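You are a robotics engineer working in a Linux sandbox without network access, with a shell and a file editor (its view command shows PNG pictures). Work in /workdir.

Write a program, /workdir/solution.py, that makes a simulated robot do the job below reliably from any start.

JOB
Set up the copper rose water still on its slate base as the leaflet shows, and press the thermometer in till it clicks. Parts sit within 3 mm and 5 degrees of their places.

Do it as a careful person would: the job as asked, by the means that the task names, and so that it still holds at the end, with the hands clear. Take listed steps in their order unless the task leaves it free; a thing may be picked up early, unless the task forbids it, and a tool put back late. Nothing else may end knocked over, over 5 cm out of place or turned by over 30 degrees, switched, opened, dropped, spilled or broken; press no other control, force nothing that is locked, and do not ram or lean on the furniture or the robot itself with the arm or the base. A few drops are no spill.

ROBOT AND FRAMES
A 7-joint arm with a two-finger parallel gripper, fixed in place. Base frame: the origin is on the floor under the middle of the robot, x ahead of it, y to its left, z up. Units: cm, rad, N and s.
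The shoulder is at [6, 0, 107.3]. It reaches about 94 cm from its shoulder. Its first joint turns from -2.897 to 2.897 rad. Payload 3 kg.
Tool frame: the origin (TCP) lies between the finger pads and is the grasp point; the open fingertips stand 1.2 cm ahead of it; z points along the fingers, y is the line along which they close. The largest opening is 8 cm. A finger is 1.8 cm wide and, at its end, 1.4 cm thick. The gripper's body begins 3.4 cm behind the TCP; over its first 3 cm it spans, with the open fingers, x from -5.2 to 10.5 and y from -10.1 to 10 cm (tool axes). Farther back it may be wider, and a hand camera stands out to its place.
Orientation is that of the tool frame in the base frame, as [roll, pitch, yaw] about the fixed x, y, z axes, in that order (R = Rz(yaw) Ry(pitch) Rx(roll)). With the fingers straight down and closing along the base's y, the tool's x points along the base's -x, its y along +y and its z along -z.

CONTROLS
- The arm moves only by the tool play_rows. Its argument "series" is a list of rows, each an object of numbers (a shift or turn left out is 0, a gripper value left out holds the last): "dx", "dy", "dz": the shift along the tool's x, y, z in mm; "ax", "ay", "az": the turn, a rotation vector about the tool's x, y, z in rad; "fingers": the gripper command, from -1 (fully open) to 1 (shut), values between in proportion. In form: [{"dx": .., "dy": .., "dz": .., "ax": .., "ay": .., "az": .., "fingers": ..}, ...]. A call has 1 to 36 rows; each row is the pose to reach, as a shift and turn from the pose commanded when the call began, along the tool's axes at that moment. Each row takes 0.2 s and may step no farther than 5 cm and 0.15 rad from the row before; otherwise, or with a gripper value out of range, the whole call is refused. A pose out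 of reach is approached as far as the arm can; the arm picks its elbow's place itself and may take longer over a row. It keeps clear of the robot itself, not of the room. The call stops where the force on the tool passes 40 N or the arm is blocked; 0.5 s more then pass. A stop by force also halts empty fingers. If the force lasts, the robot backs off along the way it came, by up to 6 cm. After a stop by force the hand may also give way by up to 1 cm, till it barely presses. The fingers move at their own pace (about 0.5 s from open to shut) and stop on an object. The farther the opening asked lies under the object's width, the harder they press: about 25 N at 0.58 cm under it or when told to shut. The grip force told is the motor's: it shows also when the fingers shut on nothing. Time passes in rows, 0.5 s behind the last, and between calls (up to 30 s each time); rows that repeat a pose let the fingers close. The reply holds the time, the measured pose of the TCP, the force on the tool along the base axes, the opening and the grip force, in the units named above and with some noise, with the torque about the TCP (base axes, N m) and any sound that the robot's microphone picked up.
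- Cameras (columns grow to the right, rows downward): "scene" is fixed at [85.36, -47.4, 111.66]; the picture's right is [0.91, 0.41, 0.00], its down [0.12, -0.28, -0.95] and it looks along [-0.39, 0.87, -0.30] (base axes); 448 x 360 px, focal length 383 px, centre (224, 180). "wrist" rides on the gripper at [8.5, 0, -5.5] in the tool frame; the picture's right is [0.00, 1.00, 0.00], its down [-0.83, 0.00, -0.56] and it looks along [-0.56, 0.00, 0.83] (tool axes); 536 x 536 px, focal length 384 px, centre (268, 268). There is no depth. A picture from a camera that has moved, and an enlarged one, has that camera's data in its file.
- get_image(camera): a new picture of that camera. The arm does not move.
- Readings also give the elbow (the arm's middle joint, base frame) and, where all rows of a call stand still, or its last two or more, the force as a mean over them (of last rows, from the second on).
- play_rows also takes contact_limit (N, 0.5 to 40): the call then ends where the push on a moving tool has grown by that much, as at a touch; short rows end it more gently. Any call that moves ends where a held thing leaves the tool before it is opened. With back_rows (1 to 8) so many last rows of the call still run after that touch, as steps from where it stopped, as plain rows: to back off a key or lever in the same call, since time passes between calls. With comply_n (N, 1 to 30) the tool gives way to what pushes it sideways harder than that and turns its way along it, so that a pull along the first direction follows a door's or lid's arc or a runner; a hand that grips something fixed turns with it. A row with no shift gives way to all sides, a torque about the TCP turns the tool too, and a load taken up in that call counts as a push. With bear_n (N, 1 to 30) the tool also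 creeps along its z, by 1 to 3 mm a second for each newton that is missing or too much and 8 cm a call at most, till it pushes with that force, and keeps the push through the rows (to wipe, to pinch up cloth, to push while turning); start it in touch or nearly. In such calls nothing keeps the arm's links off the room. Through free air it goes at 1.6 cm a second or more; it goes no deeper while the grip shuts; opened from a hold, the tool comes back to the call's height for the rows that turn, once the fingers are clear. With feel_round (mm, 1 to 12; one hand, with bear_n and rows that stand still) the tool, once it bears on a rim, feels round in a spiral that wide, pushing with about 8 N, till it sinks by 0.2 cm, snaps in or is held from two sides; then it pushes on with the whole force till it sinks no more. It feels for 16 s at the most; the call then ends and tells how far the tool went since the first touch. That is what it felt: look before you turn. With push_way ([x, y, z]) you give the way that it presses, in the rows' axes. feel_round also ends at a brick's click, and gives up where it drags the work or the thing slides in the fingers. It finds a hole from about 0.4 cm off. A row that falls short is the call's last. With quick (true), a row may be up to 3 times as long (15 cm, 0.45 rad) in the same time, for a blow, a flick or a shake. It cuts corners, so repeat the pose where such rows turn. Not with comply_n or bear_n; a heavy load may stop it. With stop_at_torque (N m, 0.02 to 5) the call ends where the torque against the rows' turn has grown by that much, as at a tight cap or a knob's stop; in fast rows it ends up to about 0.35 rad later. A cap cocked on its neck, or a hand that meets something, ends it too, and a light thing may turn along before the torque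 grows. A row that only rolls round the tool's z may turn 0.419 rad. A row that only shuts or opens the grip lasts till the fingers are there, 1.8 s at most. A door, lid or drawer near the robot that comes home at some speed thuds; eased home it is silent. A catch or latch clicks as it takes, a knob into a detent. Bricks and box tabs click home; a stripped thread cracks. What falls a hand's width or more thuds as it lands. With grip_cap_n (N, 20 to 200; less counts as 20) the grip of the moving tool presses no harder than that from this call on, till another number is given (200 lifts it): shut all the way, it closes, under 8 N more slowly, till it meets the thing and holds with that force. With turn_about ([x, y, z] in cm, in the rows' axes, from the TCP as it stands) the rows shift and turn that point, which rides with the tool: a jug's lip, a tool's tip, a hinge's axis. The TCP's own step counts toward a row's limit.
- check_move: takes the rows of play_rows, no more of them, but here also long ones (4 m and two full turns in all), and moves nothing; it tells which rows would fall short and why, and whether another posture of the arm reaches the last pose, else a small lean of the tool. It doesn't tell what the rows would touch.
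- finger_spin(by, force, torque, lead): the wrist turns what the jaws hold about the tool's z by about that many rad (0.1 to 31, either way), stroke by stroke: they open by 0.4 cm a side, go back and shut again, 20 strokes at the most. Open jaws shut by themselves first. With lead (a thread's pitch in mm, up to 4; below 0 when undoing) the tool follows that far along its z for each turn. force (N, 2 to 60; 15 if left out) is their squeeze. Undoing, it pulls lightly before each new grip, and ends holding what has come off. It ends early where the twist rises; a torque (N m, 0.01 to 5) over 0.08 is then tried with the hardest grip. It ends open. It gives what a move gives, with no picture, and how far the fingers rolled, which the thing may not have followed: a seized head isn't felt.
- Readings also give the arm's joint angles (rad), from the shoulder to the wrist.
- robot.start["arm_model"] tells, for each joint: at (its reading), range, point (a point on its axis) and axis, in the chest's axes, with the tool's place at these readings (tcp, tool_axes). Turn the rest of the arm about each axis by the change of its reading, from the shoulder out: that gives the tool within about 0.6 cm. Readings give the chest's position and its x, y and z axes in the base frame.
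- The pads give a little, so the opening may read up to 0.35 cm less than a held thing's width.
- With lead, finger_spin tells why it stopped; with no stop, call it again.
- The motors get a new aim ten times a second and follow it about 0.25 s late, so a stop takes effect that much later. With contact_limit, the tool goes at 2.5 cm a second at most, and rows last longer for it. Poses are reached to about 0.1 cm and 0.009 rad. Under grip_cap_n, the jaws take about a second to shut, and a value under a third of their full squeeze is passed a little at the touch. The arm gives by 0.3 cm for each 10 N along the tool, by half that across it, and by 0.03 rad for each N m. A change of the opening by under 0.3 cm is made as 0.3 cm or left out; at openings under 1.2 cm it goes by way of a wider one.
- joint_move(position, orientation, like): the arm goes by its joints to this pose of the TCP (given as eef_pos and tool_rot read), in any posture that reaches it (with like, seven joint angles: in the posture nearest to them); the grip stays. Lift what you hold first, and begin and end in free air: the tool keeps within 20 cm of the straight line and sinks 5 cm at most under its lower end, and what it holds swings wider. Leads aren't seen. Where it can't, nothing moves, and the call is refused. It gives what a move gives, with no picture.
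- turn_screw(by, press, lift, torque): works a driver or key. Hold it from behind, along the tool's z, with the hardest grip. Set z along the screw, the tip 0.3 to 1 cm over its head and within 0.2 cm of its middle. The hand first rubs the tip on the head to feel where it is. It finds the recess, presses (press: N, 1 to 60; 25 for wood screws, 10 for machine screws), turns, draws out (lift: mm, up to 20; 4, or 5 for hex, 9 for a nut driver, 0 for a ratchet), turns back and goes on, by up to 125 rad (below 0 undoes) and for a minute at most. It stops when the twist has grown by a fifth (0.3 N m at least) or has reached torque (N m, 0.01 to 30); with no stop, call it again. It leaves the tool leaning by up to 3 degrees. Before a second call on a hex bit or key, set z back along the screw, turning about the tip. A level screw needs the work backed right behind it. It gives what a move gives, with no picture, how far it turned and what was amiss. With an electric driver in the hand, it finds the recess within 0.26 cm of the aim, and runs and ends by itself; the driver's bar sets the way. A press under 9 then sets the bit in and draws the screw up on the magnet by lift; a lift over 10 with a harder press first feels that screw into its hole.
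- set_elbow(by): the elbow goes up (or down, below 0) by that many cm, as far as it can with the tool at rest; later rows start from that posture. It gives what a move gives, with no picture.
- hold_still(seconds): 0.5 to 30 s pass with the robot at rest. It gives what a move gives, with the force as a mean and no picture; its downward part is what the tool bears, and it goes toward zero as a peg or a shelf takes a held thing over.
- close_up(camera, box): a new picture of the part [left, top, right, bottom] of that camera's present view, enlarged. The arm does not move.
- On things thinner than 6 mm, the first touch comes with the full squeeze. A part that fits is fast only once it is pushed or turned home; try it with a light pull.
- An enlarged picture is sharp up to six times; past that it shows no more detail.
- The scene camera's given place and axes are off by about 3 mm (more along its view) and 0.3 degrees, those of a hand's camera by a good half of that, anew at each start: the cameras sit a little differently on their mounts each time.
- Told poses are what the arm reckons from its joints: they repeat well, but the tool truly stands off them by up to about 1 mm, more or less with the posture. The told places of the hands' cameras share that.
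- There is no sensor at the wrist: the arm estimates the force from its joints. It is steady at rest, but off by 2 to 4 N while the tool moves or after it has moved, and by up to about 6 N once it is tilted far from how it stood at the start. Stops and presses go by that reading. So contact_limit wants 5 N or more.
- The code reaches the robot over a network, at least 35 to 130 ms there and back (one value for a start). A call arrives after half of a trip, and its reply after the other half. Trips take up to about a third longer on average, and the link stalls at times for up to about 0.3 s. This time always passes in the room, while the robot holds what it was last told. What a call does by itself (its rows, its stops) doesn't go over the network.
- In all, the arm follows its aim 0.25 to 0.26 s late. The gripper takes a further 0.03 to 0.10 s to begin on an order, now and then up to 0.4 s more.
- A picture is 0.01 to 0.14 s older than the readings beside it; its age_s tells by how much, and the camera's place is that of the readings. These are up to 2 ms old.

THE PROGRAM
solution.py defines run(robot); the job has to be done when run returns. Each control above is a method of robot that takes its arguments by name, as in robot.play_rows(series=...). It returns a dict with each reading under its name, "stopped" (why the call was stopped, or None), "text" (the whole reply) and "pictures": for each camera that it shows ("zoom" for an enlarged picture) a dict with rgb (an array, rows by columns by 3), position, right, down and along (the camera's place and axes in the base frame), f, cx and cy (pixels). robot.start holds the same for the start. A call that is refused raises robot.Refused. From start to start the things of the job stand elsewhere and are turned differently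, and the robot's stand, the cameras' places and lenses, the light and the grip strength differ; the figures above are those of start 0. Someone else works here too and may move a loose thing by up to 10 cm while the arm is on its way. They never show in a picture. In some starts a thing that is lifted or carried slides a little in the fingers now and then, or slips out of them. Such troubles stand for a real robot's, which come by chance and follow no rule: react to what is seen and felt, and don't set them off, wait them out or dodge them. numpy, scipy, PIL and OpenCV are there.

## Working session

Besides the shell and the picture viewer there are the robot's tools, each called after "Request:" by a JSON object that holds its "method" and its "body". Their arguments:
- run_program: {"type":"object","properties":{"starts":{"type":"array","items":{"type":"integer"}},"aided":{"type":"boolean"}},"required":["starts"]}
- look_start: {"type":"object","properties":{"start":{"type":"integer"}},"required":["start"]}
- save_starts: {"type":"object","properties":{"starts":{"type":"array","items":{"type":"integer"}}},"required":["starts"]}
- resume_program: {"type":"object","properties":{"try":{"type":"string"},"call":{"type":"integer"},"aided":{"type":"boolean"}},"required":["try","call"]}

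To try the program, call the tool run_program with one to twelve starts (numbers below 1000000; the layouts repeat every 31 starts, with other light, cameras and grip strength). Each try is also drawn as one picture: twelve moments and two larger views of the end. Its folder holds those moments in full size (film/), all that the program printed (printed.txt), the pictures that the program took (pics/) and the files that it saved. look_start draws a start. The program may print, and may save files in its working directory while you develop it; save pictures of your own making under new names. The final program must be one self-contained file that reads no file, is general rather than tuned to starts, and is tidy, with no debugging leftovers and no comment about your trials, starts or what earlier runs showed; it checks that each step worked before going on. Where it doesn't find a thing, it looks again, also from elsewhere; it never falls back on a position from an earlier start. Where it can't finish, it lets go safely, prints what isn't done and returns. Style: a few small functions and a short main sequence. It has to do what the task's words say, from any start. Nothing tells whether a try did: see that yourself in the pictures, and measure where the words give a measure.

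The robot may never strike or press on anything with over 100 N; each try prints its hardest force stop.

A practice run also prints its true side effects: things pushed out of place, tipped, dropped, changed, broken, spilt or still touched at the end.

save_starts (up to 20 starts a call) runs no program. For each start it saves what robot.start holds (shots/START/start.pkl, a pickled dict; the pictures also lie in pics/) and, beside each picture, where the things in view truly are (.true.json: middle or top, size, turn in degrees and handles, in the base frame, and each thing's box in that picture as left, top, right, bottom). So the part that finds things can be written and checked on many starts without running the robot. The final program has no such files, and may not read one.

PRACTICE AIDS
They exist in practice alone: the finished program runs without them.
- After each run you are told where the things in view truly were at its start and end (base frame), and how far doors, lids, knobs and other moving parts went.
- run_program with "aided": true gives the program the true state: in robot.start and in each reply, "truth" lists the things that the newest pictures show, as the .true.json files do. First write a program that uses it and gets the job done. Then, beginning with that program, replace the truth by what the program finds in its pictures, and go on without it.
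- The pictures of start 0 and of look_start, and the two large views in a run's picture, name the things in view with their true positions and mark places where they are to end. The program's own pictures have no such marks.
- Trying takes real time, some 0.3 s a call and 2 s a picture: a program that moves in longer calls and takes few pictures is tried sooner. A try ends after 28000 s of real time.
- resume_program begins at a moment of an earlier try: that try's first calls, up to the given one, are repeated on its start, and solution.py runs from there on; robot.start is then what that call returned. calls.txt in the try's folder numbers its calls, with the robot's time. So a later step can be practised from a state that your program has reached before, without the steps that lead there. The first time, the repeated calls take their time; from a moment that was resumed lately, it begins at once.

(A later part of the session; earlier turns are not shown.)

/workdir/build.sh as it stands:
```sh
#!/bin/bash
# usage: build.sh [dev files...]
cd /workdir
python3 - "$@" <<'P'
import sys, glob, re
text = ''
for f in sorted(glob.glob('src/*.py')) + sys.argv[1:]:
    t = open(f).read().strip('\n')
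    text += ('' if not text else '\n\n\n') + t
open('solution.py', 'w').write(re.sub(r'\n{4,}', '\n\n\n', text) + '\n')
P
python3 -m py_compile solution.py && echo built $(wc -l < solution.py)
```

```bash
cd /workdir; for s in 237 233; do echo == $s; sed -n '/^ring/,$p' runs/048_start$s/note.txt | grep -v "plan.*none" | cut -c1-120 | head -42; done
```

```text
== 237
ring #69 t148/116
 HUNT#84 ring [13.4 66.6 74. ] 0.65 e[-0.06 -0.03 -0.02] t0/0.1 2s
 plan lean 0->0 tilt 0 hold 5.6 pick 0.0 seat 0.0 1s
 see#86 0.73 d[0.01 0.03 0.02] e[-0.04  0.01  0.  ] t0/0.1
 grip#92 w0.25 d[-0.06  0.05  0.  ][-0.    0.    0.01] e[-0.07  0.04 -0.05] t0/0.4
 grip#94 w0.25 d[0.05 0.   0.02][0. 0. 0.] e[-0.07 -0.02 -0.01] t0/0.4
 lower#97 h-0.00 
 see#100 0.61 d[-0.05 -0.06  0.02] e[-0.02  0.01  0.  ] t0/0.4
 plan lean 0->90 tilt 50 hold 5.6 pick 1.5 seat 2.1 21s
 ASIDE ring
 see#102 0.78 d[ 0.04 -0.02  0.07] e[ 0.04 -0.    0.05] t0/0.1
 grip#108 w0.39 d[ 0.01  0.   -0.14][-0.03 -0.03 -0.03] e[-0.02 -0.01  0.13] t1/1.8
 TROUBLE#108 it can't be set down as it is held
 lower#113 h0.06 
 HUNT#128 ring [42.5 44.8 75.8] 0.43 e[-0.13 -0.02 -0.01] t0/0.1 3s
 HUNT#136 ring [42.5 44.7 74. ] 0.37 e[-0.13 -0.04 -0.07] t0/179.9 75s
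 HUNT#144 ring [42.6 32.9 74. ] 0.01 e[  5.04 -11.84  -1.79] t0/0.6 68s
ring #146 t382/546
 plan lean 0->0 tilt 0 hold 5.6 pick 0.0 seat 0.0 1s
 see#150 0.61 d[ 0.04  0.01 -0.02] e[-0.08 -0.01 -0.03] t0/0.3
 grip#156 w0.25 d[-0.04  0.02 -0.04][-0.01 -0.    0.01] e[ 0.05  0.05 -0.06] t1/0.7
 grip#158 w0.25 d[-0.01  0.04  0.01][ 0.   -0.    0.01] e[-0.    0.02 -0.06] t0/0.1
 lower#161 h0.04 
 see#164 0.64 d[-0.03 -0.04 -0.02] e[-0.1   0.02 -0.04] t0/0.2
 plan lean 0->90 tilt 30 hold 5.6 pick 0.6 seat 1.6 5s
 ASIDE ring
 see#166 0.67 d[-0.03 -0.02  0.05] e[-0.12  0.02  0.04] t0/0.2
 grip#172 w0.35 d[ 0.04  0.05 -0.02][-0. -0. -0.] e[-0.05  0.09  0.05] t1/0.6
 grip#174 w0.35 d[-0.06  0.05 -0.03][-0.01  0.   -0.02] e[-0.18 -0.   -0.14] t90/89.8
 lower#176 h0.02 
 HUNT#192 ring [15.5 60.5 74. ] 0.65 e[-0.12 -0.06 -0.08] t90/90.1 3s
ring #192 t467/616
 plan lean 90->0 tilt 30 hold 5.6 pick 1.6 seat 0.5 1s
 see#196 0.60 d[-0.02  0.05  0.01] e[-0.15 -0.02 -0.06] t90/89.9
 grip#202 w0.39 d[-0.02  0.05 -0.04][-0.   -0.01 -0.01] e[-0.21  0.01 -0.08] t90/89.2
 grip#204 w0.37 d[-0.06 -0.06  0.13][-0.    0.01  0.03] e[ 0.01 -0.02 -0.06] t1/1.2
 lower#207 h0.05 touch
 see#210 0.59 d[-0.12 -0.    0.03] e[-0.08 -0.04  0.02] t0/0.6
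== 233
ring #69 t155/124
 HUNT#88 ring [47.9 17.2 74. ] 0.63 e[-0.06  0.01 -0.04] t0/0.0 2s
 plan lean 0->0 tilt 0 hold 5.6 pick 0.0 seat 0.0 1s
 see#90 0.68 d[ 0.02  0.01 -0.  ] e[-0.03  0.03 -0.04] t0/0.1
 grip#96 w0.34 d[-0.04 -0.01 -0.  ][-0.    0.    0.01] e[-0.1   0.01 -0.  ] t0/0.3
 grip#98 w0.34 d[ 0.04 -0.01 -0.04][-0.    0.   -0.01] e[-0.07  0.01 -0.02] t0/0.3
 lower#101 h0.01 
 see#104 0.60 d[-0.08  0.02  0.  ] e[-0.05  0.05 -0.01] t0/0.2
 plan lean 0->90 tilt 50 hold 5.6 pick 1.5 seat 9.4 15s
 ASIDE ring
 see#106 0.75 d[ 0.08  0.03 -0.01] e[ 0.03  0.07 -0.03] t0/0.1
 grip#112 w0.17 d[ 0.83 -0.02  0.44][ 0.   -0.03 -0.02] e[-0.16  0.22  0.01] t4/2.0
 TROUBLE#112 it can't be set down as it is held
 lower#117 h0.13 touch
 HUNT#136 ring [51.7 -3.5 75.8] 0.40 e[-0.06  0.06 -0.05] t0/0.2 2s
 HUNT#147 ring [51.8 -3.4 74. ] 0.32 e[-0.06  0.06 -0.05] t0/0.2 72s
 HUNT#159 ring [ 43.7 -11.5  74. ] 0.00 e[-4.17 -7.49 -1.86] t0/0.5 74s
ring #161 t401/439
 plan lean 0->0 tilt 0 hold 5.6 pick 0.0 seat 0.0 1s
 see#165 0.56 d[ 0.   -0.    0.01] e[-0.06  0.07 -0.03] t0/0.1
 grip#171 w0.31 d[-0.   -0.02  0.01][-0.01  0.    0.  ] e[-0.09 -0.03 -0.01] t1/0.7
 grip#173 w0.31 d[-0.02  0.02 -0.04][0. 0. 0.] e[-0.09 -0.02 -0.  ] t0/0.1
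 lower#176 h-0.02 
 see#179 0.56 d[ 0.01  0.01 -0.01] e[-0.06  0.04 -0.02] t0/0.2
 plan lean 0->90 tilt 40 hold 5.6 pick 0.9 seat 1.3 6s
 ASIDE ring
 see#181 0.72 d[ 0.06 -0.01  0.04] e[0.01 0.03 0.02] t0/0.1
 grip#187 w0.32 d[ 0.04 -0.05 -0.02][0.01 0.   0.  ] e[-0.01  0.07  0.02] t1/0.6
 grip#189 w0.32 d[-0.06  0.01 -0.02][ 0.01 -0.    0.01] e[-0.06  0.01 -0.08] t90/90.2
 lower#191 h-0.01 
 HUNT#206 ring [55.7 38.8 74. ] 0.68 e[-0.14  0.04 -0.11] t90/90.2 2s
ring #206 t488/512
 plan lean 90->0 tilt 30 hold 5.6 pick 2.6 seat 0.6 0s
 see#211 0.63 d[ 0.05 -0.04  0.06] e[-0.09 -0.01 -0.04] t90/90.0
 grip#217 w0.37 d[-0.05  0.04  0.06][-0.01 -0.01 -0.  ] e[-0.06  0.03 -0.08] t90/89.8
 grip#219 w0.37 d[0.08 0.03 0.03][0.   0.   0.01] e[-0.04  0.09  0.02] t0/0.1
 lower#222 h0.00 touch
 see#225 0.66 d[-0.01 -0.11  0.01] e[ 0.01  0.03 -0.  ] t0/0.1
```

```bash
cd /workdir && cat build.sh && cat src/50_find.py
```

```text
#!/bin/bash
# usage: build.sh [dev files...]
cd /workdir
python3 - "$@" <<'P'
import sys, glob, re
text = ''
for f in sorted(glob.glob('src/*.py')) + sys.argv[1:]:
    t = open(f).read().strip('\n')
    text += ('' if not text else '\n\n\n') + t
open('solution.py', 'w').write(re.sub(r'\n{4,}', '\n\n\n', text) + '\n')
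P
python3 -m py_compile solution.py && echo built $(wc -l < solution.py)
# --------------------------------------------------------------------------------- finding things

SURE, LIKELY, POSSIBLE, PRESENT = 0.44, 0.33, 0.24, 0.2       # scores of a fit
ENOUGH = {"pipe": 0.2, "wick": 0.3}       # the parts with few clear edges score less
EASIEST_FIRST = ("pipe", "ring", "boiler", "lid", "helmet", "pot", "column", "tripod", "bottle", "funnel", "coil",
                 "burner", "basket", "sieve", "thermometer", "wick")


def tiles(centre, radius):
    """Points 10 cm apart that cover the table's top up to radius from centre."""
    line = np.arange(-np.ceil(radius / 10 - 0.5), radius / 10 + 0.5) * 10
    return grid(centre[0] + line, centre[1] + line, [TABLE])


def play(name, frame, shift):
    """The six nudges that are open to a part that rests at frame."""
    if lean_of(frame) > 0.3:
        return np.array([shift, shift, shift, 0.2 * shift, 0.2 * shift, 0.2 * shift * (name in TURNS)])
    return np.array([shift, shift, 0.05, 0.015, 0.015, 0.15 * shift * (name in TURNS)])


def find_slate(hand, bench):
    """Looks round for the slate, then from four sides at it, which also calibrates the camera."""
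    start = bearing(hand.tool[:3, 3])
    for side in start + np.array([0, 0.7, -0.7, 1.3, -1.3, 0.35, -0.35, 1.0, -1.0]):
        spot = apply(pose(SHOULDER * [1, 1, 0], (0, 0, np.clip(side, -2.2, 2.2))), (56, 0, TABLE))
        frames = [pose((x, y, SLATE_TOP)) for x, y, _ in tiles(spot, 25)]
        rings, score = search([look_at(hand, bench, spot, 44)], [lathe(body.profile) for body in SLATE[:2]], frames, level(5))
        if score > 0.5:
            turns = [rings @ pose(turn=(0, 0, angle)) @ pose((TOWER, 0, 0)) for angle in np.arange(0, 2 * np.pi, 0.02)]
            slate, score = search([look_at(hand, bench, rings[:3, 3], 42)], SLATE[2:], turns, level(0.2))
            if score > 0.4:
                break
    else:
        raise Trouble("the slate is nowhere to be seen")
    bench.poses["slate"] = pose((*slate[:2, 3], SLATE_TOP), (0, 0, yaw_of(slate)))
    bench.poses["leaflet"] = bench.poses["slate"] @ pose((0, 12, -1.8))
    pictures = [look_at(hand, bench, slate[:3, 3], 33, roll, 0) for roll in (-1.5, 3.1, 1.5, 0)]
    bench.poses["slate"], hand.mount = calibrate(pictures, SLATE, bench.poses["slate"])


def free_room(bench, but):
    """A function that tells how far points are, seen from above, from the table's edge and the known things."""
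    taken = cKDTree(np.vstack([apply(place, SKINS[name][::3])[:, :2] for name, place in bench.poses.items() if name != but]))

    def room(points, most=1.0):
        x, y, _ = apply(inv(bench.poses["slate"]), points).T
        return np.min([65 - np.abs(x), y + 25.5, 38 - y, taken.query(points[:, :2], distance_upper_bound=most)[0].clip(0, most)], 0)
    return room


def find_upright(pictures, bench, name):
    """The best fit of a part that stands on the table or waits in its holder."""
    shape, slate, room, found = SHAPES[name], bench.poses["slate"], free_room(bench, name), []
    frames = [pose(spot) for spot in tiles(slate[:3, 3], 65)]
    if name == "tripod":
        ring, score = search(pictures, shape[:1], frames, level(5), room=room)
        found.append(search(pictures, shape, [ring @ pose(turn=(0, 0, a)) for a in np.arange(0, 2.1, 0.07) if score], level(0.4)))
    elif name != "pipe":
        found.append(search(pictures, shape, frames, level(5), room=room))
    if name in HOLDERS:
        found.append(search(pictures, shape, [slate @ pose(HOLDERS[name])], level(0.3)))
    return best_of(found)


def pipe_poses(points, random):
    """Poses of the pipe that have two of the points on its bar and a third on a leg."""
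    a, b, c = random.normal(random.choice(points, (3, 30000)), 0.05)
    x = unit(b - a)
    bend = a + x * np.sum((c - a) * x, 1, keepdims=True)
    z = unit(bend - c)
    return np.insert(np.dstack([x, np.cross(z, x), z, bend - TOWER * x - PIPE_BAR * z]), 3, [0, 0, 0, 1], 1)


def find_pipe(pictures, others, spot):
    """The best fit of the pipe near spot, however it lies: it runs along as much thin copper as can be."""
    maps, random = [picture.thin_copper() for picture in pictures], np.random.default_rng(0)

    def copper(points):
        return np.array([sample(image, picture.pixels(points)) for picture, image in zip(pictures, maps)])

    def likeliest(frames):
        lines = PIPE_LINE @ frames[:, :3, :3].transpose(0, 2, 1) + frames[:, None, :3, 3]
        lengths = np.linalg.norm([np.gradient(picture.pixels(lines), axis=1) for picture in pictures], axis=3)
        return frames[np.sum(copper(lines) * np.minimum(lengths, 7) * (lines[..., 2] > TABLE), (0, 2)).argmax()]

    points = spot + random.uniform([-15, -15, 0.3], [15, 15, 11], (700, 700, 3))
    best = likeliest(pipe_poses(points.reshape(-1, 3)[np.argsort(-copper(points).sum(0).ravel())[:500]], random))
    for width in (0.4, 0.25, 0.15, 0.1, 0.05):
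        best = likeliest(np.array([nudged(best, step) for step in random.normal(0, width, (1500, 6)) * [1, 1, 1, .2, .1, .1]]))
    frame, score = best_of(fit(pictures, SHAPES["pipe"], frame, [.15, .3, .15, .06, .02, .02], others)
                           for frame in (best, best @ pose(turn=np.pi * UP)))
    return frame, 1.5 * score       # it has few clear edges


def find_tumbled(pictures, bench, name, spot):
    """The best fit of a part near spot: standing or lying there, or else leaning on something."""
    shape, others = SHAPES[name], bench.near(pose(spot), name)
    if name == "pipe":
        return find_pipe(pictures, others, spot)
    size = np.linalg.norm(SKINS[name] - middle_of(shape), axis=1).max()
    step = 0.45 / size

    def best(tilts, shifts):
        frames = []
        for tilt in tilts:
            count = 2 * np.pi / step * (1 if name in TURNS else abs(np.sin(tilt[1])))
            frames += turned(resting(name, pose(turn=tilt), spot), int(count) + 1, spot)
        frame, score = search(pictures, shape, frames, shifts, [.3, .3, .3, .1, .1, .1 * (name in TURNS)], None, others, 2)
        if score > PRESENT / 2:
            frame, score = best_of([(frame, score), fit(pictures, shape, frame, play(name, frame, 0.4), others)])
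            score *= min(2.5 * share_shown(pictures, shape, frame, others), 1)
        if score and apply(frame, SKINS[name])[:, 2].min() < TABLE - 0.45:
            score = 0
        return frame, score - 0.04 * np.any(tilts) - 0.04 * shifts[:, 2].any()

    found = best_of(best([tilt], level(np.clip(size, 3, 5))) for tilt in rests(name))
    if found[1] < LIKELY and bench.gauge(name, table=-np.inf)(np.r_[spot, 0][None])[0] < 5:
        tilts = rests(name) if name in TURNS else grid([0], np.arange(0, np.pi, step), [0])
        found = best_of([found, best(tilts, level(3, np.arange(0, 3.1, 0.6)))])
    return found


def strays(pictures, bench):
    """Spots on the table where the pictures show sharp detail that is no known thing: the plainest first."""
    slate, xs, ys = bench.poses["slate"], np.arange(-63.5, 63.5, 0.25), np.arange(-23.3, 42, 0.25)
    spots, sums = apply(slate, grid(xs, ys, [TABLE - SLATE_TOP])), np.zeros((len(ys), len(xs), 2))
    known = np.vstack([apply(place, SKINS[name]) for name, place in bench.poses.items()])
    known = known[np.any(np.abs(apply(inv(slate), known) + UP) > [13.8, 6.1, 1.05], 1)]       # all but the slate's top
    for picture in pictures:
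        free = picture.clear_of(known, 1.7 * picture.focal / (picture.camera[2, 3] - TABLE))
        smooth = cv2.GaussianBlur(picture.rgb, (0, 0), 1.5)
        sharp = np.linalg.norm(picture.rgb - smooth, axis=2) > 2.1 + 0.017 * smooth.mean(2)
        seen = (in_view(picture, spots) & in_view(picture, spots + 2 * UP)).reshape(len(ys), -1, 1)
        sums += seen * sample(np.dstack([sharp * free, free]), picture.pixels(spots).reshape(len(ys), -1, 2))
    sharp, free = cv2.GaussianBlur(sums, (0, 0), 5).reshape(-1, 2).T
    merit, found = sharp / (free + 0.5), []
    while len(found) < 4 and merit.max() > 0.08:
        found.append(spots[merit.argmax()])
        merit[np.linalg.norm(spots - found[-1], axis=1) < 4] = 0
    return found


def close_looks(hand, bench, spot):
    """Pictures of a spot from three sides and from above, without the edges of the things that are known."""
    pictures = [look_at(hand, bench, spot + 2 * UP, 28, *view) for view in ((-1.1, 0), (0.1, -0.45), (0.1, 0), (1.3, 0))]
    for picture in pictures:
        for shape, frame in bench.near(pose(spot), None) + [(SLATE, bench.poses["slate"])]:
            picture.forget(apply(frame, outline(picture, shape, frame, bench.near(frame, None))[0]))
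    return pictures


def hunt(hand, bench, names, spots):
    """Looks closely at one spot after the other, until these parts are found."""
    fits = []
    for spot in spots:
        if wanted := [name for name in names if name not in bench.poses]:
            pictures = close_looks(hand, bench, spot)
            name, frame, score = max(((name, *find_tumbled(pictures, bench, name, spot)) for name in wanted), key=lambda found: found[2])
            fits.append((name, frame, score))
            if score > SURE:
                bench.poses[name] = frame
    for name, frame, score in sorted(fits, key=lambda found: -found[2]):
        if score > POSSIBLE:
            bench.poses.setdefault(name, frame)


def find_leaflet(pictures, bench, guess):
    turns = [guess @ pose(turn=(0, 0, angle)) for angle in np.arange(-0.4, 0.41, 0.025)]
    bench.poses["leaflet"], _ = search(pictures, LEAFLET, turns, level(14))


def survey(hand, bench):
    """Looks over the whole table for the leaflet and for every part whose place is not known."""
    slate = bench.poses["slate"]
    for xs, ys, distance in (((-39, -13, 13, 39), (-14, 12), 40), ((-46, -23, 0, 23, 46), (-18, 1, 20), 33)):
        if bench.missing():
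            spots = [(x, y, 0) for k, y in enumerate(ys) for x in xs[::(-1) ** k]]
            pictures = [look_at(hand, bench, spot, distance) for spot in apply(slate, spots)]
            find_leaflet(pictures, bench, slate @ pose((0, 24, -1.8)))
            for needed in (SURE, LIKELY):
                for name in sorted(bench.missing(), key=EASIEST_FIRST.index):
                    frame, score = find_upright(pictures, bench, name)
                    if score > min(needed, ENOUGH.get(name, 1)):
                        bench.poses[name] = frame
            hunt(hand, bench, bench.missing(), strays(pictures, bench))


def find_again(hand, bench, name):
    """Looks for a part round about where it was last, in its holder, on its seat, and then over the whole table."""
    if name in bench.poses:
        last = apply(bench.poses.pop(name), middle_of(SHAPES[name]))
        below = np.r_[last[:2], TABLE]
        pictures = [look_at(hand, bench, below, 38, roll) for roll in (-0.7, 0.7)]
        spots = [below, *strays(pictures, bench)]
        if name in HOLDERS:
            spots.append(apply(bench.poses["slate"], HOLDERS[name]))
        if KIT[name].on in ("slate", *bench.done):
            spots.append(seat_of(bench, name)[:3, 3])
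        spots.sort(key=lambda spot: np.linalg.norm(spot - last))
        upright, score = find_upright(pictures, bench, name)
        hunt(hand, bench, [name], [upright[:3, 3], *spots] if score > LIKELY else spots)
    if name not in bench.poses:
        survey(hand, bench)
    if name not in bench.poses:
        raise Trouble("it is nowhere to be seen")


def gone(picture, bench, name):
    """Whether the picture shows a part's place without the part."""
    shape, frame = SHAPES[name], bench.poses[name]
    others = bench.near(frame, name)
    shown = share_shown([picture], shape, frame, others) > 0.7
    return shown and refine([picture], shape, frame, play(name, frame, 0.2), others)[1] < PRESENT


def look_over(hand, bench, name):
    """Makes sure that a part and the loose parts round it are where they are thought to be."""
    if name not in bench.poses:
        find_again(hand, bench, name)
    spot = apply(bench.poses[name], middle_of(SHAPES[name]))
    picture = look_at(hand, bench, spot, 34)
    for other in [other for other in bench.loose(spot, 22) if gone(picture, bench, other)]:
        find_again(hand, bench, other)


def review(hand, bench):
    """Takes the uppermost parts of the still off the list of those done, if they have been knocked away."""
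    for left in (True, False):
        for name in [name for name in reversed(bench.done) if (name in LEFT) == left]:
            if not gone(look_at(hand, bench, apply(bench.poses[name], middle_of(SHAPES[name])), 30), bench, name):
                break
            bench.done.remove(name)
```

```bash
cd /workdir && cat src/60_plan.py src/70_handle.py
```

```text
# -------------------------------------------------------------------------------- choosing a grip

HEADINGS, ACROSS = 24, 1.5
SURFACES = {name: cKDTree(SKINS[name]) for name in KIT}

Grip = namedtuple("Grip", "part hold")      # the part's pose in the tool's frame, and where it is held


def seat_of(bench, name):
    """Where a part belongs: between its place in the leaflet and where the part under it was seen."""
    part = KIT[name]
    seat = bench.poses["slate"] @ pose((-TOWER if name in LEFT else TOWER, 0, 0))
    if name == "pipe":
        left, right = bench.poses["helmet"][:3, 3], bench.poses["coil"][:3, 3]
        return pose((*(left + right)[:2] / 2, right[2] + part.rise), (0, 0, np.arctan2(*(right - left)[1::-1])))
    if name == "thermometer":
        return raised(bench.poses["pipe"], part.rise)
    if part.on != "slate":
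        under = bench.poses[part.on][:3, 3]
        seat[:3, 3] = under + (seat[:3, 3] - under) * [0.75, 0.75, 0] + [0, 0, part.rise]
    return seat


def seats_of(bench, name):
    """The turns of a part's seat that are all alike."""
    seat = seat_of(bench, name)
    return turned(seat, TURNS.get(name, HEADINGS), seat[:3, 3])


def spare_leans(name, lean):
    """How a part that now leans so may be set down, the best first: upright, so that it rights itself, on its side, or as it is."""
    if name == "pipe":
        return [np.pi / 2, -0.3]        # it can't stand: laid flat, or tipped over onto its other side
    points = SKINS[name]
    tipping = np.arctan2(np.ptp(points[points[:, 2] < 0.1, 1]) / 2, points[:, 2].mean())
    lying = [1.25, lean] if name in TOP_HEAVY else [np.pi / 2, 1.8, lean]
    return [0, *np.arange(0.35, tipping - 0.2, 0.35), *lying[:0 if lean < 0.3 else 1 if lean < 2.3 else None]]


def alike(frame, other):
    return frame[:3, 2] @ other[:3, 2] > 0.97 and np.linalg.norm((frame - other)[:3, 3]) < 3


def clear_spot(bench, name):
    """A spot on the table with room round it, and if possible with room for a hand that comes slantwise across the arm."""
    spots, gaps = apply(bench.poses["slate"], grid(np.arange(-50, 51, 2), np.arange(-20, 21, 2), [TABLE - SLATE_TOP])), bench.gauge(name)
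    stretch = np.abs(np.linalg.norm((spots - SHOULDER)[:, :2], axis=1) - 52)
    merit = free_room(bench, name)(spots, 12) - 0.5 * np.maximum(stretch - 10, 0)
    spots = spots[np.argsort(-merit)[:np.sum(merit > 0.6 * merit.max())]]
    return next((spot for spot in spots if clearance(tool_pose(spot + 3 * UP, bearing(spot) + ACROSS, -0.9), 3, gaps) > 0.7), spots[0])


def spare_seats(bench, name):
    """For each of these leans, the poses of the part on a clear spot. If it can, it lies across the arm, which suits the wrist."""
    frame, spot, best, rest = bench.poses[name], clear_spot(bench, name), [], []
    across = pose(turn=(0, 0, bearing(spot) + ACROSS))[:2, 0]
    for lean in spare_leans(name, lean_of(frame)):
        seats = turned(resting(name, tipped(frame, lean) if name in TURNS else pose(turn=(0, lean, 0)), spot), HEADINGS, spot)
        if lean < 0 or 1.2 < lean < 2:
            rest.append(seats)
            seats = [seat for seat in seats if unit(seat[:2, 2]) @ across > 0.95]
        best.append(seats)
    return [seats for seats in best + rest if not any(alike(seat, frame) for seat in seats)]


def jaws(hold):
    return hold.width + hold.slack


def grips_at(frame, hold, tilt, side, shift):
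    """The grips all round a part, with the hand tilted from its axis and the pads shifted out and up.

    One of them has the jaws level if the part lies, or the hand in line with the arm if it stands.
    """
    frame = frame @ hold.axis
    x, y, _ = (UP if abs(frame[2, 2]) < 0.95 else frame[:3, 3] - SHOULDER) @ frame[:3, :3]
    height = hold.height + (shift[1] if frame[2, 2] > -0.8 else -shift[1])
    tool = tool_pose((-shift[0] * np.sign(tilt), side * hold.wall, height), 0, tilt) @ pose((0, 0, -0.3))
    return [Grip(inv(hold.axis @ pose(turn=(0, 0, np.arctan2(y, x))) @ tool), hold) for tool in turned(tool, HEADINGS, np.zeros(3))]


def backed(frame, grip, distance):
    """The tool's pose with the open fingers this far off a part at frame."""
    way = unit(0.1 * UP - np.sign(grip.part[2, 2]) * frame[:3, 2]) if grip.hold.wall else UP
    return pose(distance * way) @ frame @ inv(grip.part)


def awkwardness(name, frame, grip, gaps, margin=0.1):
    """How hard it is to bring the hand to this grip on a part at frame; infinite if it can't be done."""
    tool, hand, cost = frame @ inv(grip.part), hand_balls(jaws(grip.hold)), 0.0
    if tool[2, 2] > -0.35:
        return np.inf
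    for distance in (0, 1.5, 3.5, 6, 9):
        balls = robot_balls(backed(frame, grip, distance), hand)
        if balls is None:
            return np.inf
        room = gaps(balls) / np.minimum(1.5 * balls[:, 3], 3)
        own = SURFACES[name].query(apply(inv(frame), balls[:, :3]), distance_upper_bound=3)[0] - balls[:, 3]
        if min(room.min(), own.min()) < margin:
            return np.inf
        cost += np.sum(np.maximum(1 - room, 0) ** 2 * np.minimum(balls[:, 3], 3))
    return cost + 0.1 * (polar(tool)[3] - 0.3) ** 2 + 3 * (1 + tool[2, 2])


def best_seat(name, seats, grip, gaps, margin=0.1):
    """The cost of the seat that best suits a part held in this grip, and that seat."""
    if name not in TURNS and lean_of(seats[0]) > 0.01:      # a round part is tipped about the line between the jaws
        seats = [seat @ pose(turn=(np.arctan2(*grip.part[1, :2]) + flip) * UP) for seat in seats for flip in (0, np.pi)]
    return min(((awkwardness(name, seat, grip, gaps, margin), seat) for seat in seats), key=lambda pair: pair[0])


def choose_grip(bench, name, seats, holds, *ignored):
    """The grip that can best both pick the part and bring it to one of the seats, or None."""
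    frame, gaps, least, best = bench.poses[name], bench.gauge(name, *ignored), np.inf, None
    ways = [(6 * tilt ** 2 + 3 * sum(shift), hold, tilt, side, shift)
            for hold in holds for tilt in np.radians(np.arange(-170, 171, 10)) for side in ((1, -1) if hold.wall else (0,))
            for shift in ((0, 0), (0, 0.35), (0.45, 0), (0.45, 0.35), (0.8, 0.35), (0.95, 0.2))[:None if tilt else 1]]
    for penalty, *way in sorted(ways, key=lambda way: way[0]):
        if least < penalty + 3:
            break
        picks = sorted(((penalty + awkwardness(name, frame, grip, gaps), grip) for grip in grips_at(frame, *way)), key=lambda pair: pair[0])
        for cost, grip in picks if name in TURNS else picks[:1]:      # round parts suit their seats alike at any heading
            if cost < least and (cost := cost + best_seat(name, seats, grip, gaps)[0]) < least:
                least, best = cost, grip
    return best




def spare_move(bench, name, *ignored):
    """A grip and the seats on a clear spot that it can bring the part to, or None."""
    for seats in spare_seats(bench, name):
        if grip := choose_grip(bench, name, seats, KIT[name].holds, *ignored):
            return grip, seats


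# ---------------------------------------------------------------------------------- handling parts

SQUEEZE, TOUCH = 25, 6      # N
STEM_IN = 0.74              # no higher than this above its seat, the thermometer's stem is in the socket


def see(hand, bench, name, frame, spread):
    """The pose and the score of a part near frame, from a close picture."""
    picture = hand.look(np.vstack([apply(frame, SKINS[name][::9]) + shift for shift in grid(*[[-0.7, 0.7]] * 3)]))
    return fit([picture], SHAPES[name], frame, spread, bench.near(frame, name))


def check_grip(hand):
    """Sees how the part really sits in the fingers, where it may have slid or swung."""
    points = apply(hand.tool @ hand.grip.part, SKINS[hand.held][::9])
    picture = hand.look(np.vstack([points + shift for shift in grid(*[[-1.2, 1.2]] * 3)]))
    shape = [body._replace(frame=hand.grip.part @ body.frame) for body in SHAPES[hand.held]]
    frame, score = fit([picture], shape, hand.tool, [.06, .03, .04, .01, .02, .015])
    for swings, lead in (([0], 0.05), ([-1.2, -0.6, 0.6, 1.2], 0.15)):
        starts = [hand.tool @ pose(0.7 * UP, (0, swing, 0)) @ pose(-0.7 * UP) for swing in swings]
        moved = best_of(fit([picture], shape, start, [.8, .1, 1.2, .03, .35, .03]) for start in starts)
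        if moved[1] > score + lead:
            frame, score = moved
    if score < PRESENT:
        raise Trouble("it can't be made out in the fingers")
    hand.grip = hand.grip._replace(part=inv(hand.tool) @ frame @ hand.grip.part)


def grasp(hand, bench, name, grip):
    """Takes a last look at a part from just above it, and closes the fingers on it."""
    frame, width = bench.poses[name], grip.hold.width
    travel(hand, bench, backed(frame, grip, 6), jaws(grip.hold))
    frame, score = see(hand, bench, name, frame, play(name, frame, 0.5))
    if score < PRESENT:
        raise Trouble("it is not where it was")
    bench.poses[name], tool = frame, backed(frame, grip, 0)
    hand.go(backed(frame, grip, 2.5), 1.5)
    hand.go(tool, 0.5, contact_limit=TOUCH)
    if np.abs(hand.tool - tool).max() > 0.35:
        raise Trouble("the fingers met something")
    hand.set_jaws(0, grip_cap_n=SQUEEZE)
    if not -0.45 * width ** 0.5 < hand.opening - width < 0.4:
        raise Trouble("the fingers did not close on it")
    centred = inv(hand.tool) @ frame
    centred[1, 3] = grip.part[1, 3]
    hand.held, hand.grip = name, grip._replace(part=centred)


def lift(hand):
    tool = hand.aim
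    if not (hand.go(raised(tool, 4), 0.7) and hand.go(raised(tool, 8), 2)):
        raise Trouble(f"the lift was stopped: {hand.reply['stopped']}")
    check_grip(hand)


def carry(hand, bench, seats, depth):
    """Brings the held part over the seat that suits its grip best, anew if it swings on the way. Returns that seat."""
    for _ in range(3):
        grip = hand.grip
        cost, seat = best_seat(hand.held, seats, grip, bench.gauge(hand.held), margin=-0.15)
        if cost == np.inf:
            break
        travel(hand, bench, raised(seat, depth + 2.5) @ inv(grip.part))
        check_grip(hand)
        if lean_of(inv(grip.part) @ hand.grip.part) < 0.2:
            return seat
    raise Trouble("it can't be set down as it is held")


def above(hand, seat):
    """How far the held part is above seat."""
    return (hand.tool - seat @ inv(hand.grip.part))[2, 3]


def lower(hand, seat, depth):
    """Lowers the held part onto seat until it touches."""
    goal = seat @ inv(hand.grip.part)
    heights = [h for h in (depth + 0.3, 1.6) if h <= depth + 0.3]
    if all(hand.go(raised(goal, h), 0.5 if h > depth else 0.3, contact_limit=TOUCH) for h in heights):
        hand.go(raised(goal, -0.05), 0.15, contact_limit=TOUCH)


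def set_in(hand, seat, depth):
    """Sets the held part into its seat, trying a little to each side if it catches."""
    for k in range(12):
        lower(hand, pose(0.075 * np.sqrt(k) * np.array([np.cos(2.4 * k), np.sin(2.4 * k), 0])) @ seat, depth)
        if above(hand, seat) < 0.25:
            return
        hand.go(raised(seat, depth + 1) @ inv(hand.grip.part), 0.7)
        check_grip(hand)
    raise Trouble("it does not go in")


def press_in(hand, bench):
    """Feels for the socket with the thermometer's stem, then presses harder and harder until it clicks."""
    seat = pose(seat_of(bench, hand.held)[:3, 3], (0, 0, yaw_of(hand.tool @ hand.grip.part)))
    goal, down = seat @ inv(hand.grip.part), [float(x) for x in -hand.tool[2, :3]]
    hand.set_jaws(0, grip_cap_n=70)
    if above(hand, seat) > STEM_IN:
        lower(hand, seat, KIT[hand.held].depth)
    if above(hand, seat) > STEM_IN:
        hand.follow([hand.aim] * 4, bear_n=10, feel_round=3, push_way=down)
    if above(hand, seat) > STEM_IN:
        raise Trouble("it does not go in")
    hand.go(raised(goal, above(hand, seat)))
    for force in (10, 17, 24, 30):
        if hand.held not in hand.clicked:
            hand.follow([hand.aim] * 8, bear_n=force, push_way=down)
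    hand.go(raised(hand.aim, 0.025 * hand.reply["ft_force"][2]))
    hand.go(raised(goal, above(hand, seat)))


def let_go(hand, bench):
    name, frame, grip = hand.held, hand.tool @ hand.grip.part, hand.grip
    opening = max(jaws(grip.hold), hand.opening + 0.6)
    bench.poses[name], hand.held = frame, None
    hand.set_jaws(opening)
    back = hand.aim @ inv(backed(frame, grip, 0))
    hand.follow([back @ backed(frame, grip, distance) for distance in (0.4, 1, 1.7, 2.5, 4, 6, 6)])


def check_seat(hand, bench, name):
    """Sees that the part just let go sits where it belongs, and notes its place for the parts to come."""
    seat, top = seat_of(bench, name), KIT[name].holds[0].height * UP
    guess = pose(seat[:3, 3], (0, 0, yaw_of(bench.poses[name])))
    frame, score = see(hand, bench, name, guess, [.15, .15, .15, .03, .03, .02 * (name in TURNS)])
    offset = apply(frame, top) - apply(seat, top)
    if score < PRESENT or np.abs(offset).max() > 0.27 or lean_of(frame) > 0.07:
        raise Trouble("it does not sit in its place")
    if name == "thermometer" and name not in hand.clicked:
        raise Trouble("it has not clicked")
    bench.poses[name] = pose(seat[:3, 3] + offset * [1, 1, 0], (0, 0, yaw_of(frame)))
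    bench.done.append(name)


def put_back(hand, bench):
    """Lowers the held part to where it was picked, or failing that straight down."""
    try:
        hand.go(within_reach(raised(hand.tool, 3)), 1)
        travel(hand, bench, raised(bench.poses[hand.held], 5) @ inv(hand.grip.part))
        lower(hand, bench.poses[hand.held], 4)
    except Trouble:
        if not hand.empty():
            hand.go(raised(hand.tool, TABLE - hand.tool[2, 3]), 1, contact_limit=TOUCH)


def free_hand(hand, bench):
    """Leaves the hand empty and in free air, whatever has gone wrong."""
    if hand.held and not hand.empty():
        put_back(hand, bench)
    if hand.held:
        let_go(hand, bench)
    else:
        hand.set_jaws(hand.opening + 0.6)
        hand.go(within_reach(raised(hand.tool, 6)), 1)


# ---------------------------------------------------------------------------------------- the job


def shift_leaflet(hand, bench, name):
    """Slides the leaflet's corner beside a part back by three fingers' width."""
    leaflet, gaps, gaps_beyond = bench.poses["leaflet"], bench.gauge(), bench.gauge("leaflet")
    side = np.sign(apply(inv(leaflet), bench.poses[name][:3, 3])[0])
    starts = [tool_pose(apply(leaflet, (x * side, -3, 3)), yaw_of(leaflet) + np.pi / 2 + turn, tilt)
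              for x, turn, tilt in grid([19, 16], np.arange(-0.9, 1, 0.15), np.arange(0.3, 1.1, 0.1))]
    push = pose(7 * leaflet[:3, 1])
    start, room = best_of((tool, min(clearance(tool, 0, gaps), clearance(push @ tool, 0, gaps_beyond))) for tool in starts)
    bench.leaflet_shifted = True
    if room < 0.3:
        raise Trouble("the leaflet is in the way")
    travel(hand, bench, raised(start, 8), opening=0)
    hand.raise_elbow()
    if hand.go(start, 0.5, contact_limit=TOUCH):
        hand.go(push @ start, 0.4, contact_limit=25)
    hand.go(start, 1)
    find_leaflet([look_at(hand, bench, apply(leaflet, (x, 0, 0))) for x in (-6, 8)], bench, leaflet)


def set_aside(hand, bench, name, grip, seats):
    grasp(hand, bench, name, grip)
    lift(hand)
    lower(hand, raised(carry(hand, bench, seats, 1), -0.2), 1)
    let_go(hand, bench)
    find_again(hand, bench, name)


def make_way(hand, bench, name):
    """Where no grip brings a part to its seat, moves that part to a clear spot, or else what stands in the way."""
    loose = bench.loose(bench.poses[name][:3, 3], 18) + ["leaflet"] * (not bench.leaflet_shifted)
    loose.sort(key=lambda other: (other != name, other == "pipe"))
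    for k, other in enumerate(loose):
        if move := spare_move(bench, name, *loose[:k + 1]):
            if other == "leaflet":
                return shift_leaflet(hand, bench, name)
            if other == name or (move := spare_move(bench, other)):
                return set_aside(hand, bench, other, *move)
    raise Trouble("there is no way to grip it")


def fit_part(hand, bench, name):
    """Takes one part to its seat."""
    look_over(hand, bench, name)
    part, seats = KIT[name], seats_of(bench, name)
    grip = choose_grip(bench, name, seats, part.holds[:1])
    if grip is None:
        return make_way(hand, bench, name)
    grasp(hand, bench, name, grip)
    if name != "thermometer":
        lift(hand)
        set_in(hand, carry(hand, bench, seats, part.depth), part.depth)
    else:
        if np.linalg.norm((bench.poses[name] - seats[0])[:3, 3]) > 1:     # once in the socket, it would lift the pipe
            lift(hand)
            carry(hand, bench, seats, part.depth)
        press_in(hand, bench)
    let_go(hand, bench)
    check_seat(hand, bench, name)


def recover(hand, bench, name):
    free_hand(hand, bench)
    find_again(hand, bench, name)
    review(hand, bench)


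def assemble(hand, bench, tries=14):
    """Fits the parts in the leaflet's order. After trouble it finds the part anew and starts over with it."""
    tried, step = [], fit_part
    while name := next((name for name in KIT if name not in bench.done), None):
        if tried.count(name) == tries:
            raise Trouble(f"the {KIT[name].title} could not be fitted")
        tried.append(name)
        try:
            step(hand, bench, name)
            step = fit_part
        except Trouble as trouble:
            print(f"{KIT[name].title}: {trouble}")
            step = recover


def run(robot):
    hand, bench = Hand(robot), Bench()
    try:
        find_slate(hand, bench)
        survey(hand, bench)
        assemble(hand, bench)
    except (Trouble, robot.Refused) as trouble:
        print(f"Stopped: {trouble}. Not fitted:", ", ".join(KIT[name].title for name in KIT if name not in bench.done))
        free_hand(hand, bench)
    hand.go(within_reach(raised(hand.tool, 8)), opening=8)
```

```bash
cd /workdir && grep -n "def rests" -A14 src/*.py; grep -n "TOP_HEAVY" src/*.py; cat dev/ed.py
```

```text
src/12_kit.py:72:def rests(name):
src/12_kit.py-73-    """The turns (rotation vectors) with which a part can lie on a level top, upright first."""
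src/12_kit.py-74-    if name == "tripod":
src/12_kit.py-75-        return [(lean, 0, 0) for lean in (0, 1.44, np.pi)]
src/12_kit.py-76-    if name == "ring":      # it looks the same either way up
src/12_kit.py-77-        return [(0, lean, 0) for lean in (0, np.pi / 2)]
src/12_kit.py-78-    hull = ConvexHull(np.vstack([body.profile * [side, 1] for body in SHAPES[name] for side in (1, -1)]))
src/12_kit.py-79-    lengths = np.linalg.norm(np.diff(hull.points[hull.simplices], axis=1)[:, 0], axis=1)
src/12_kit.py-80-    leans = np.arccos(-hull.equations[lengths > 0.15 * np.ptp(hull.points, axis=0).max(), 1])
src/12_kit.py-81-    return [(0, lean, 0) for lean in np.unique([0, *leans.round(2)])]
src/12_kit.py-82-
src/12_kit.py-83-
src/12_kit.py-84-def resting(name, frame, spot):
src/12_kit.py-85-    """A part turned as in frame, with its middle over spot and its lowest point level with it."""
src/12_kit.py-86-    points = apply(frame, SKINS[name])
src/12_kit.py:69:TOP_HEAVY = ("sieve", "helmet", "lid")  # laid quite on their sides, these would fall over onto their tops
src/60_plan.py:36:    lying = [1.25, lean] if name in TOP_HEAVY else [np.pi / 2, 1.8, lean]
"""tiny edit helper: sub(file, old, new), between(file, a, b, new)"""
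import glob
def path(k): return glob.glob('/workdir/src/%s*' % k)[0] if '/' not in k else '/workdir/' + k
def sub(k, old, new, n=1):
    s = open(path(k)).read(); assert s.count(old) >= 1, (k, old); assert n != 1 or s.count(old) == 1, (k, old, s.count(old))
    open(path(k), 'w').write(s.replace(old, new))
def cut(k, a, b, new):
    s = open(path(k)).read(); i = s.index(a); j = s.index(b, i + 1) if b else len(s)
    open(path(k), 'w').write(s[:i] + new + s[j:])
```

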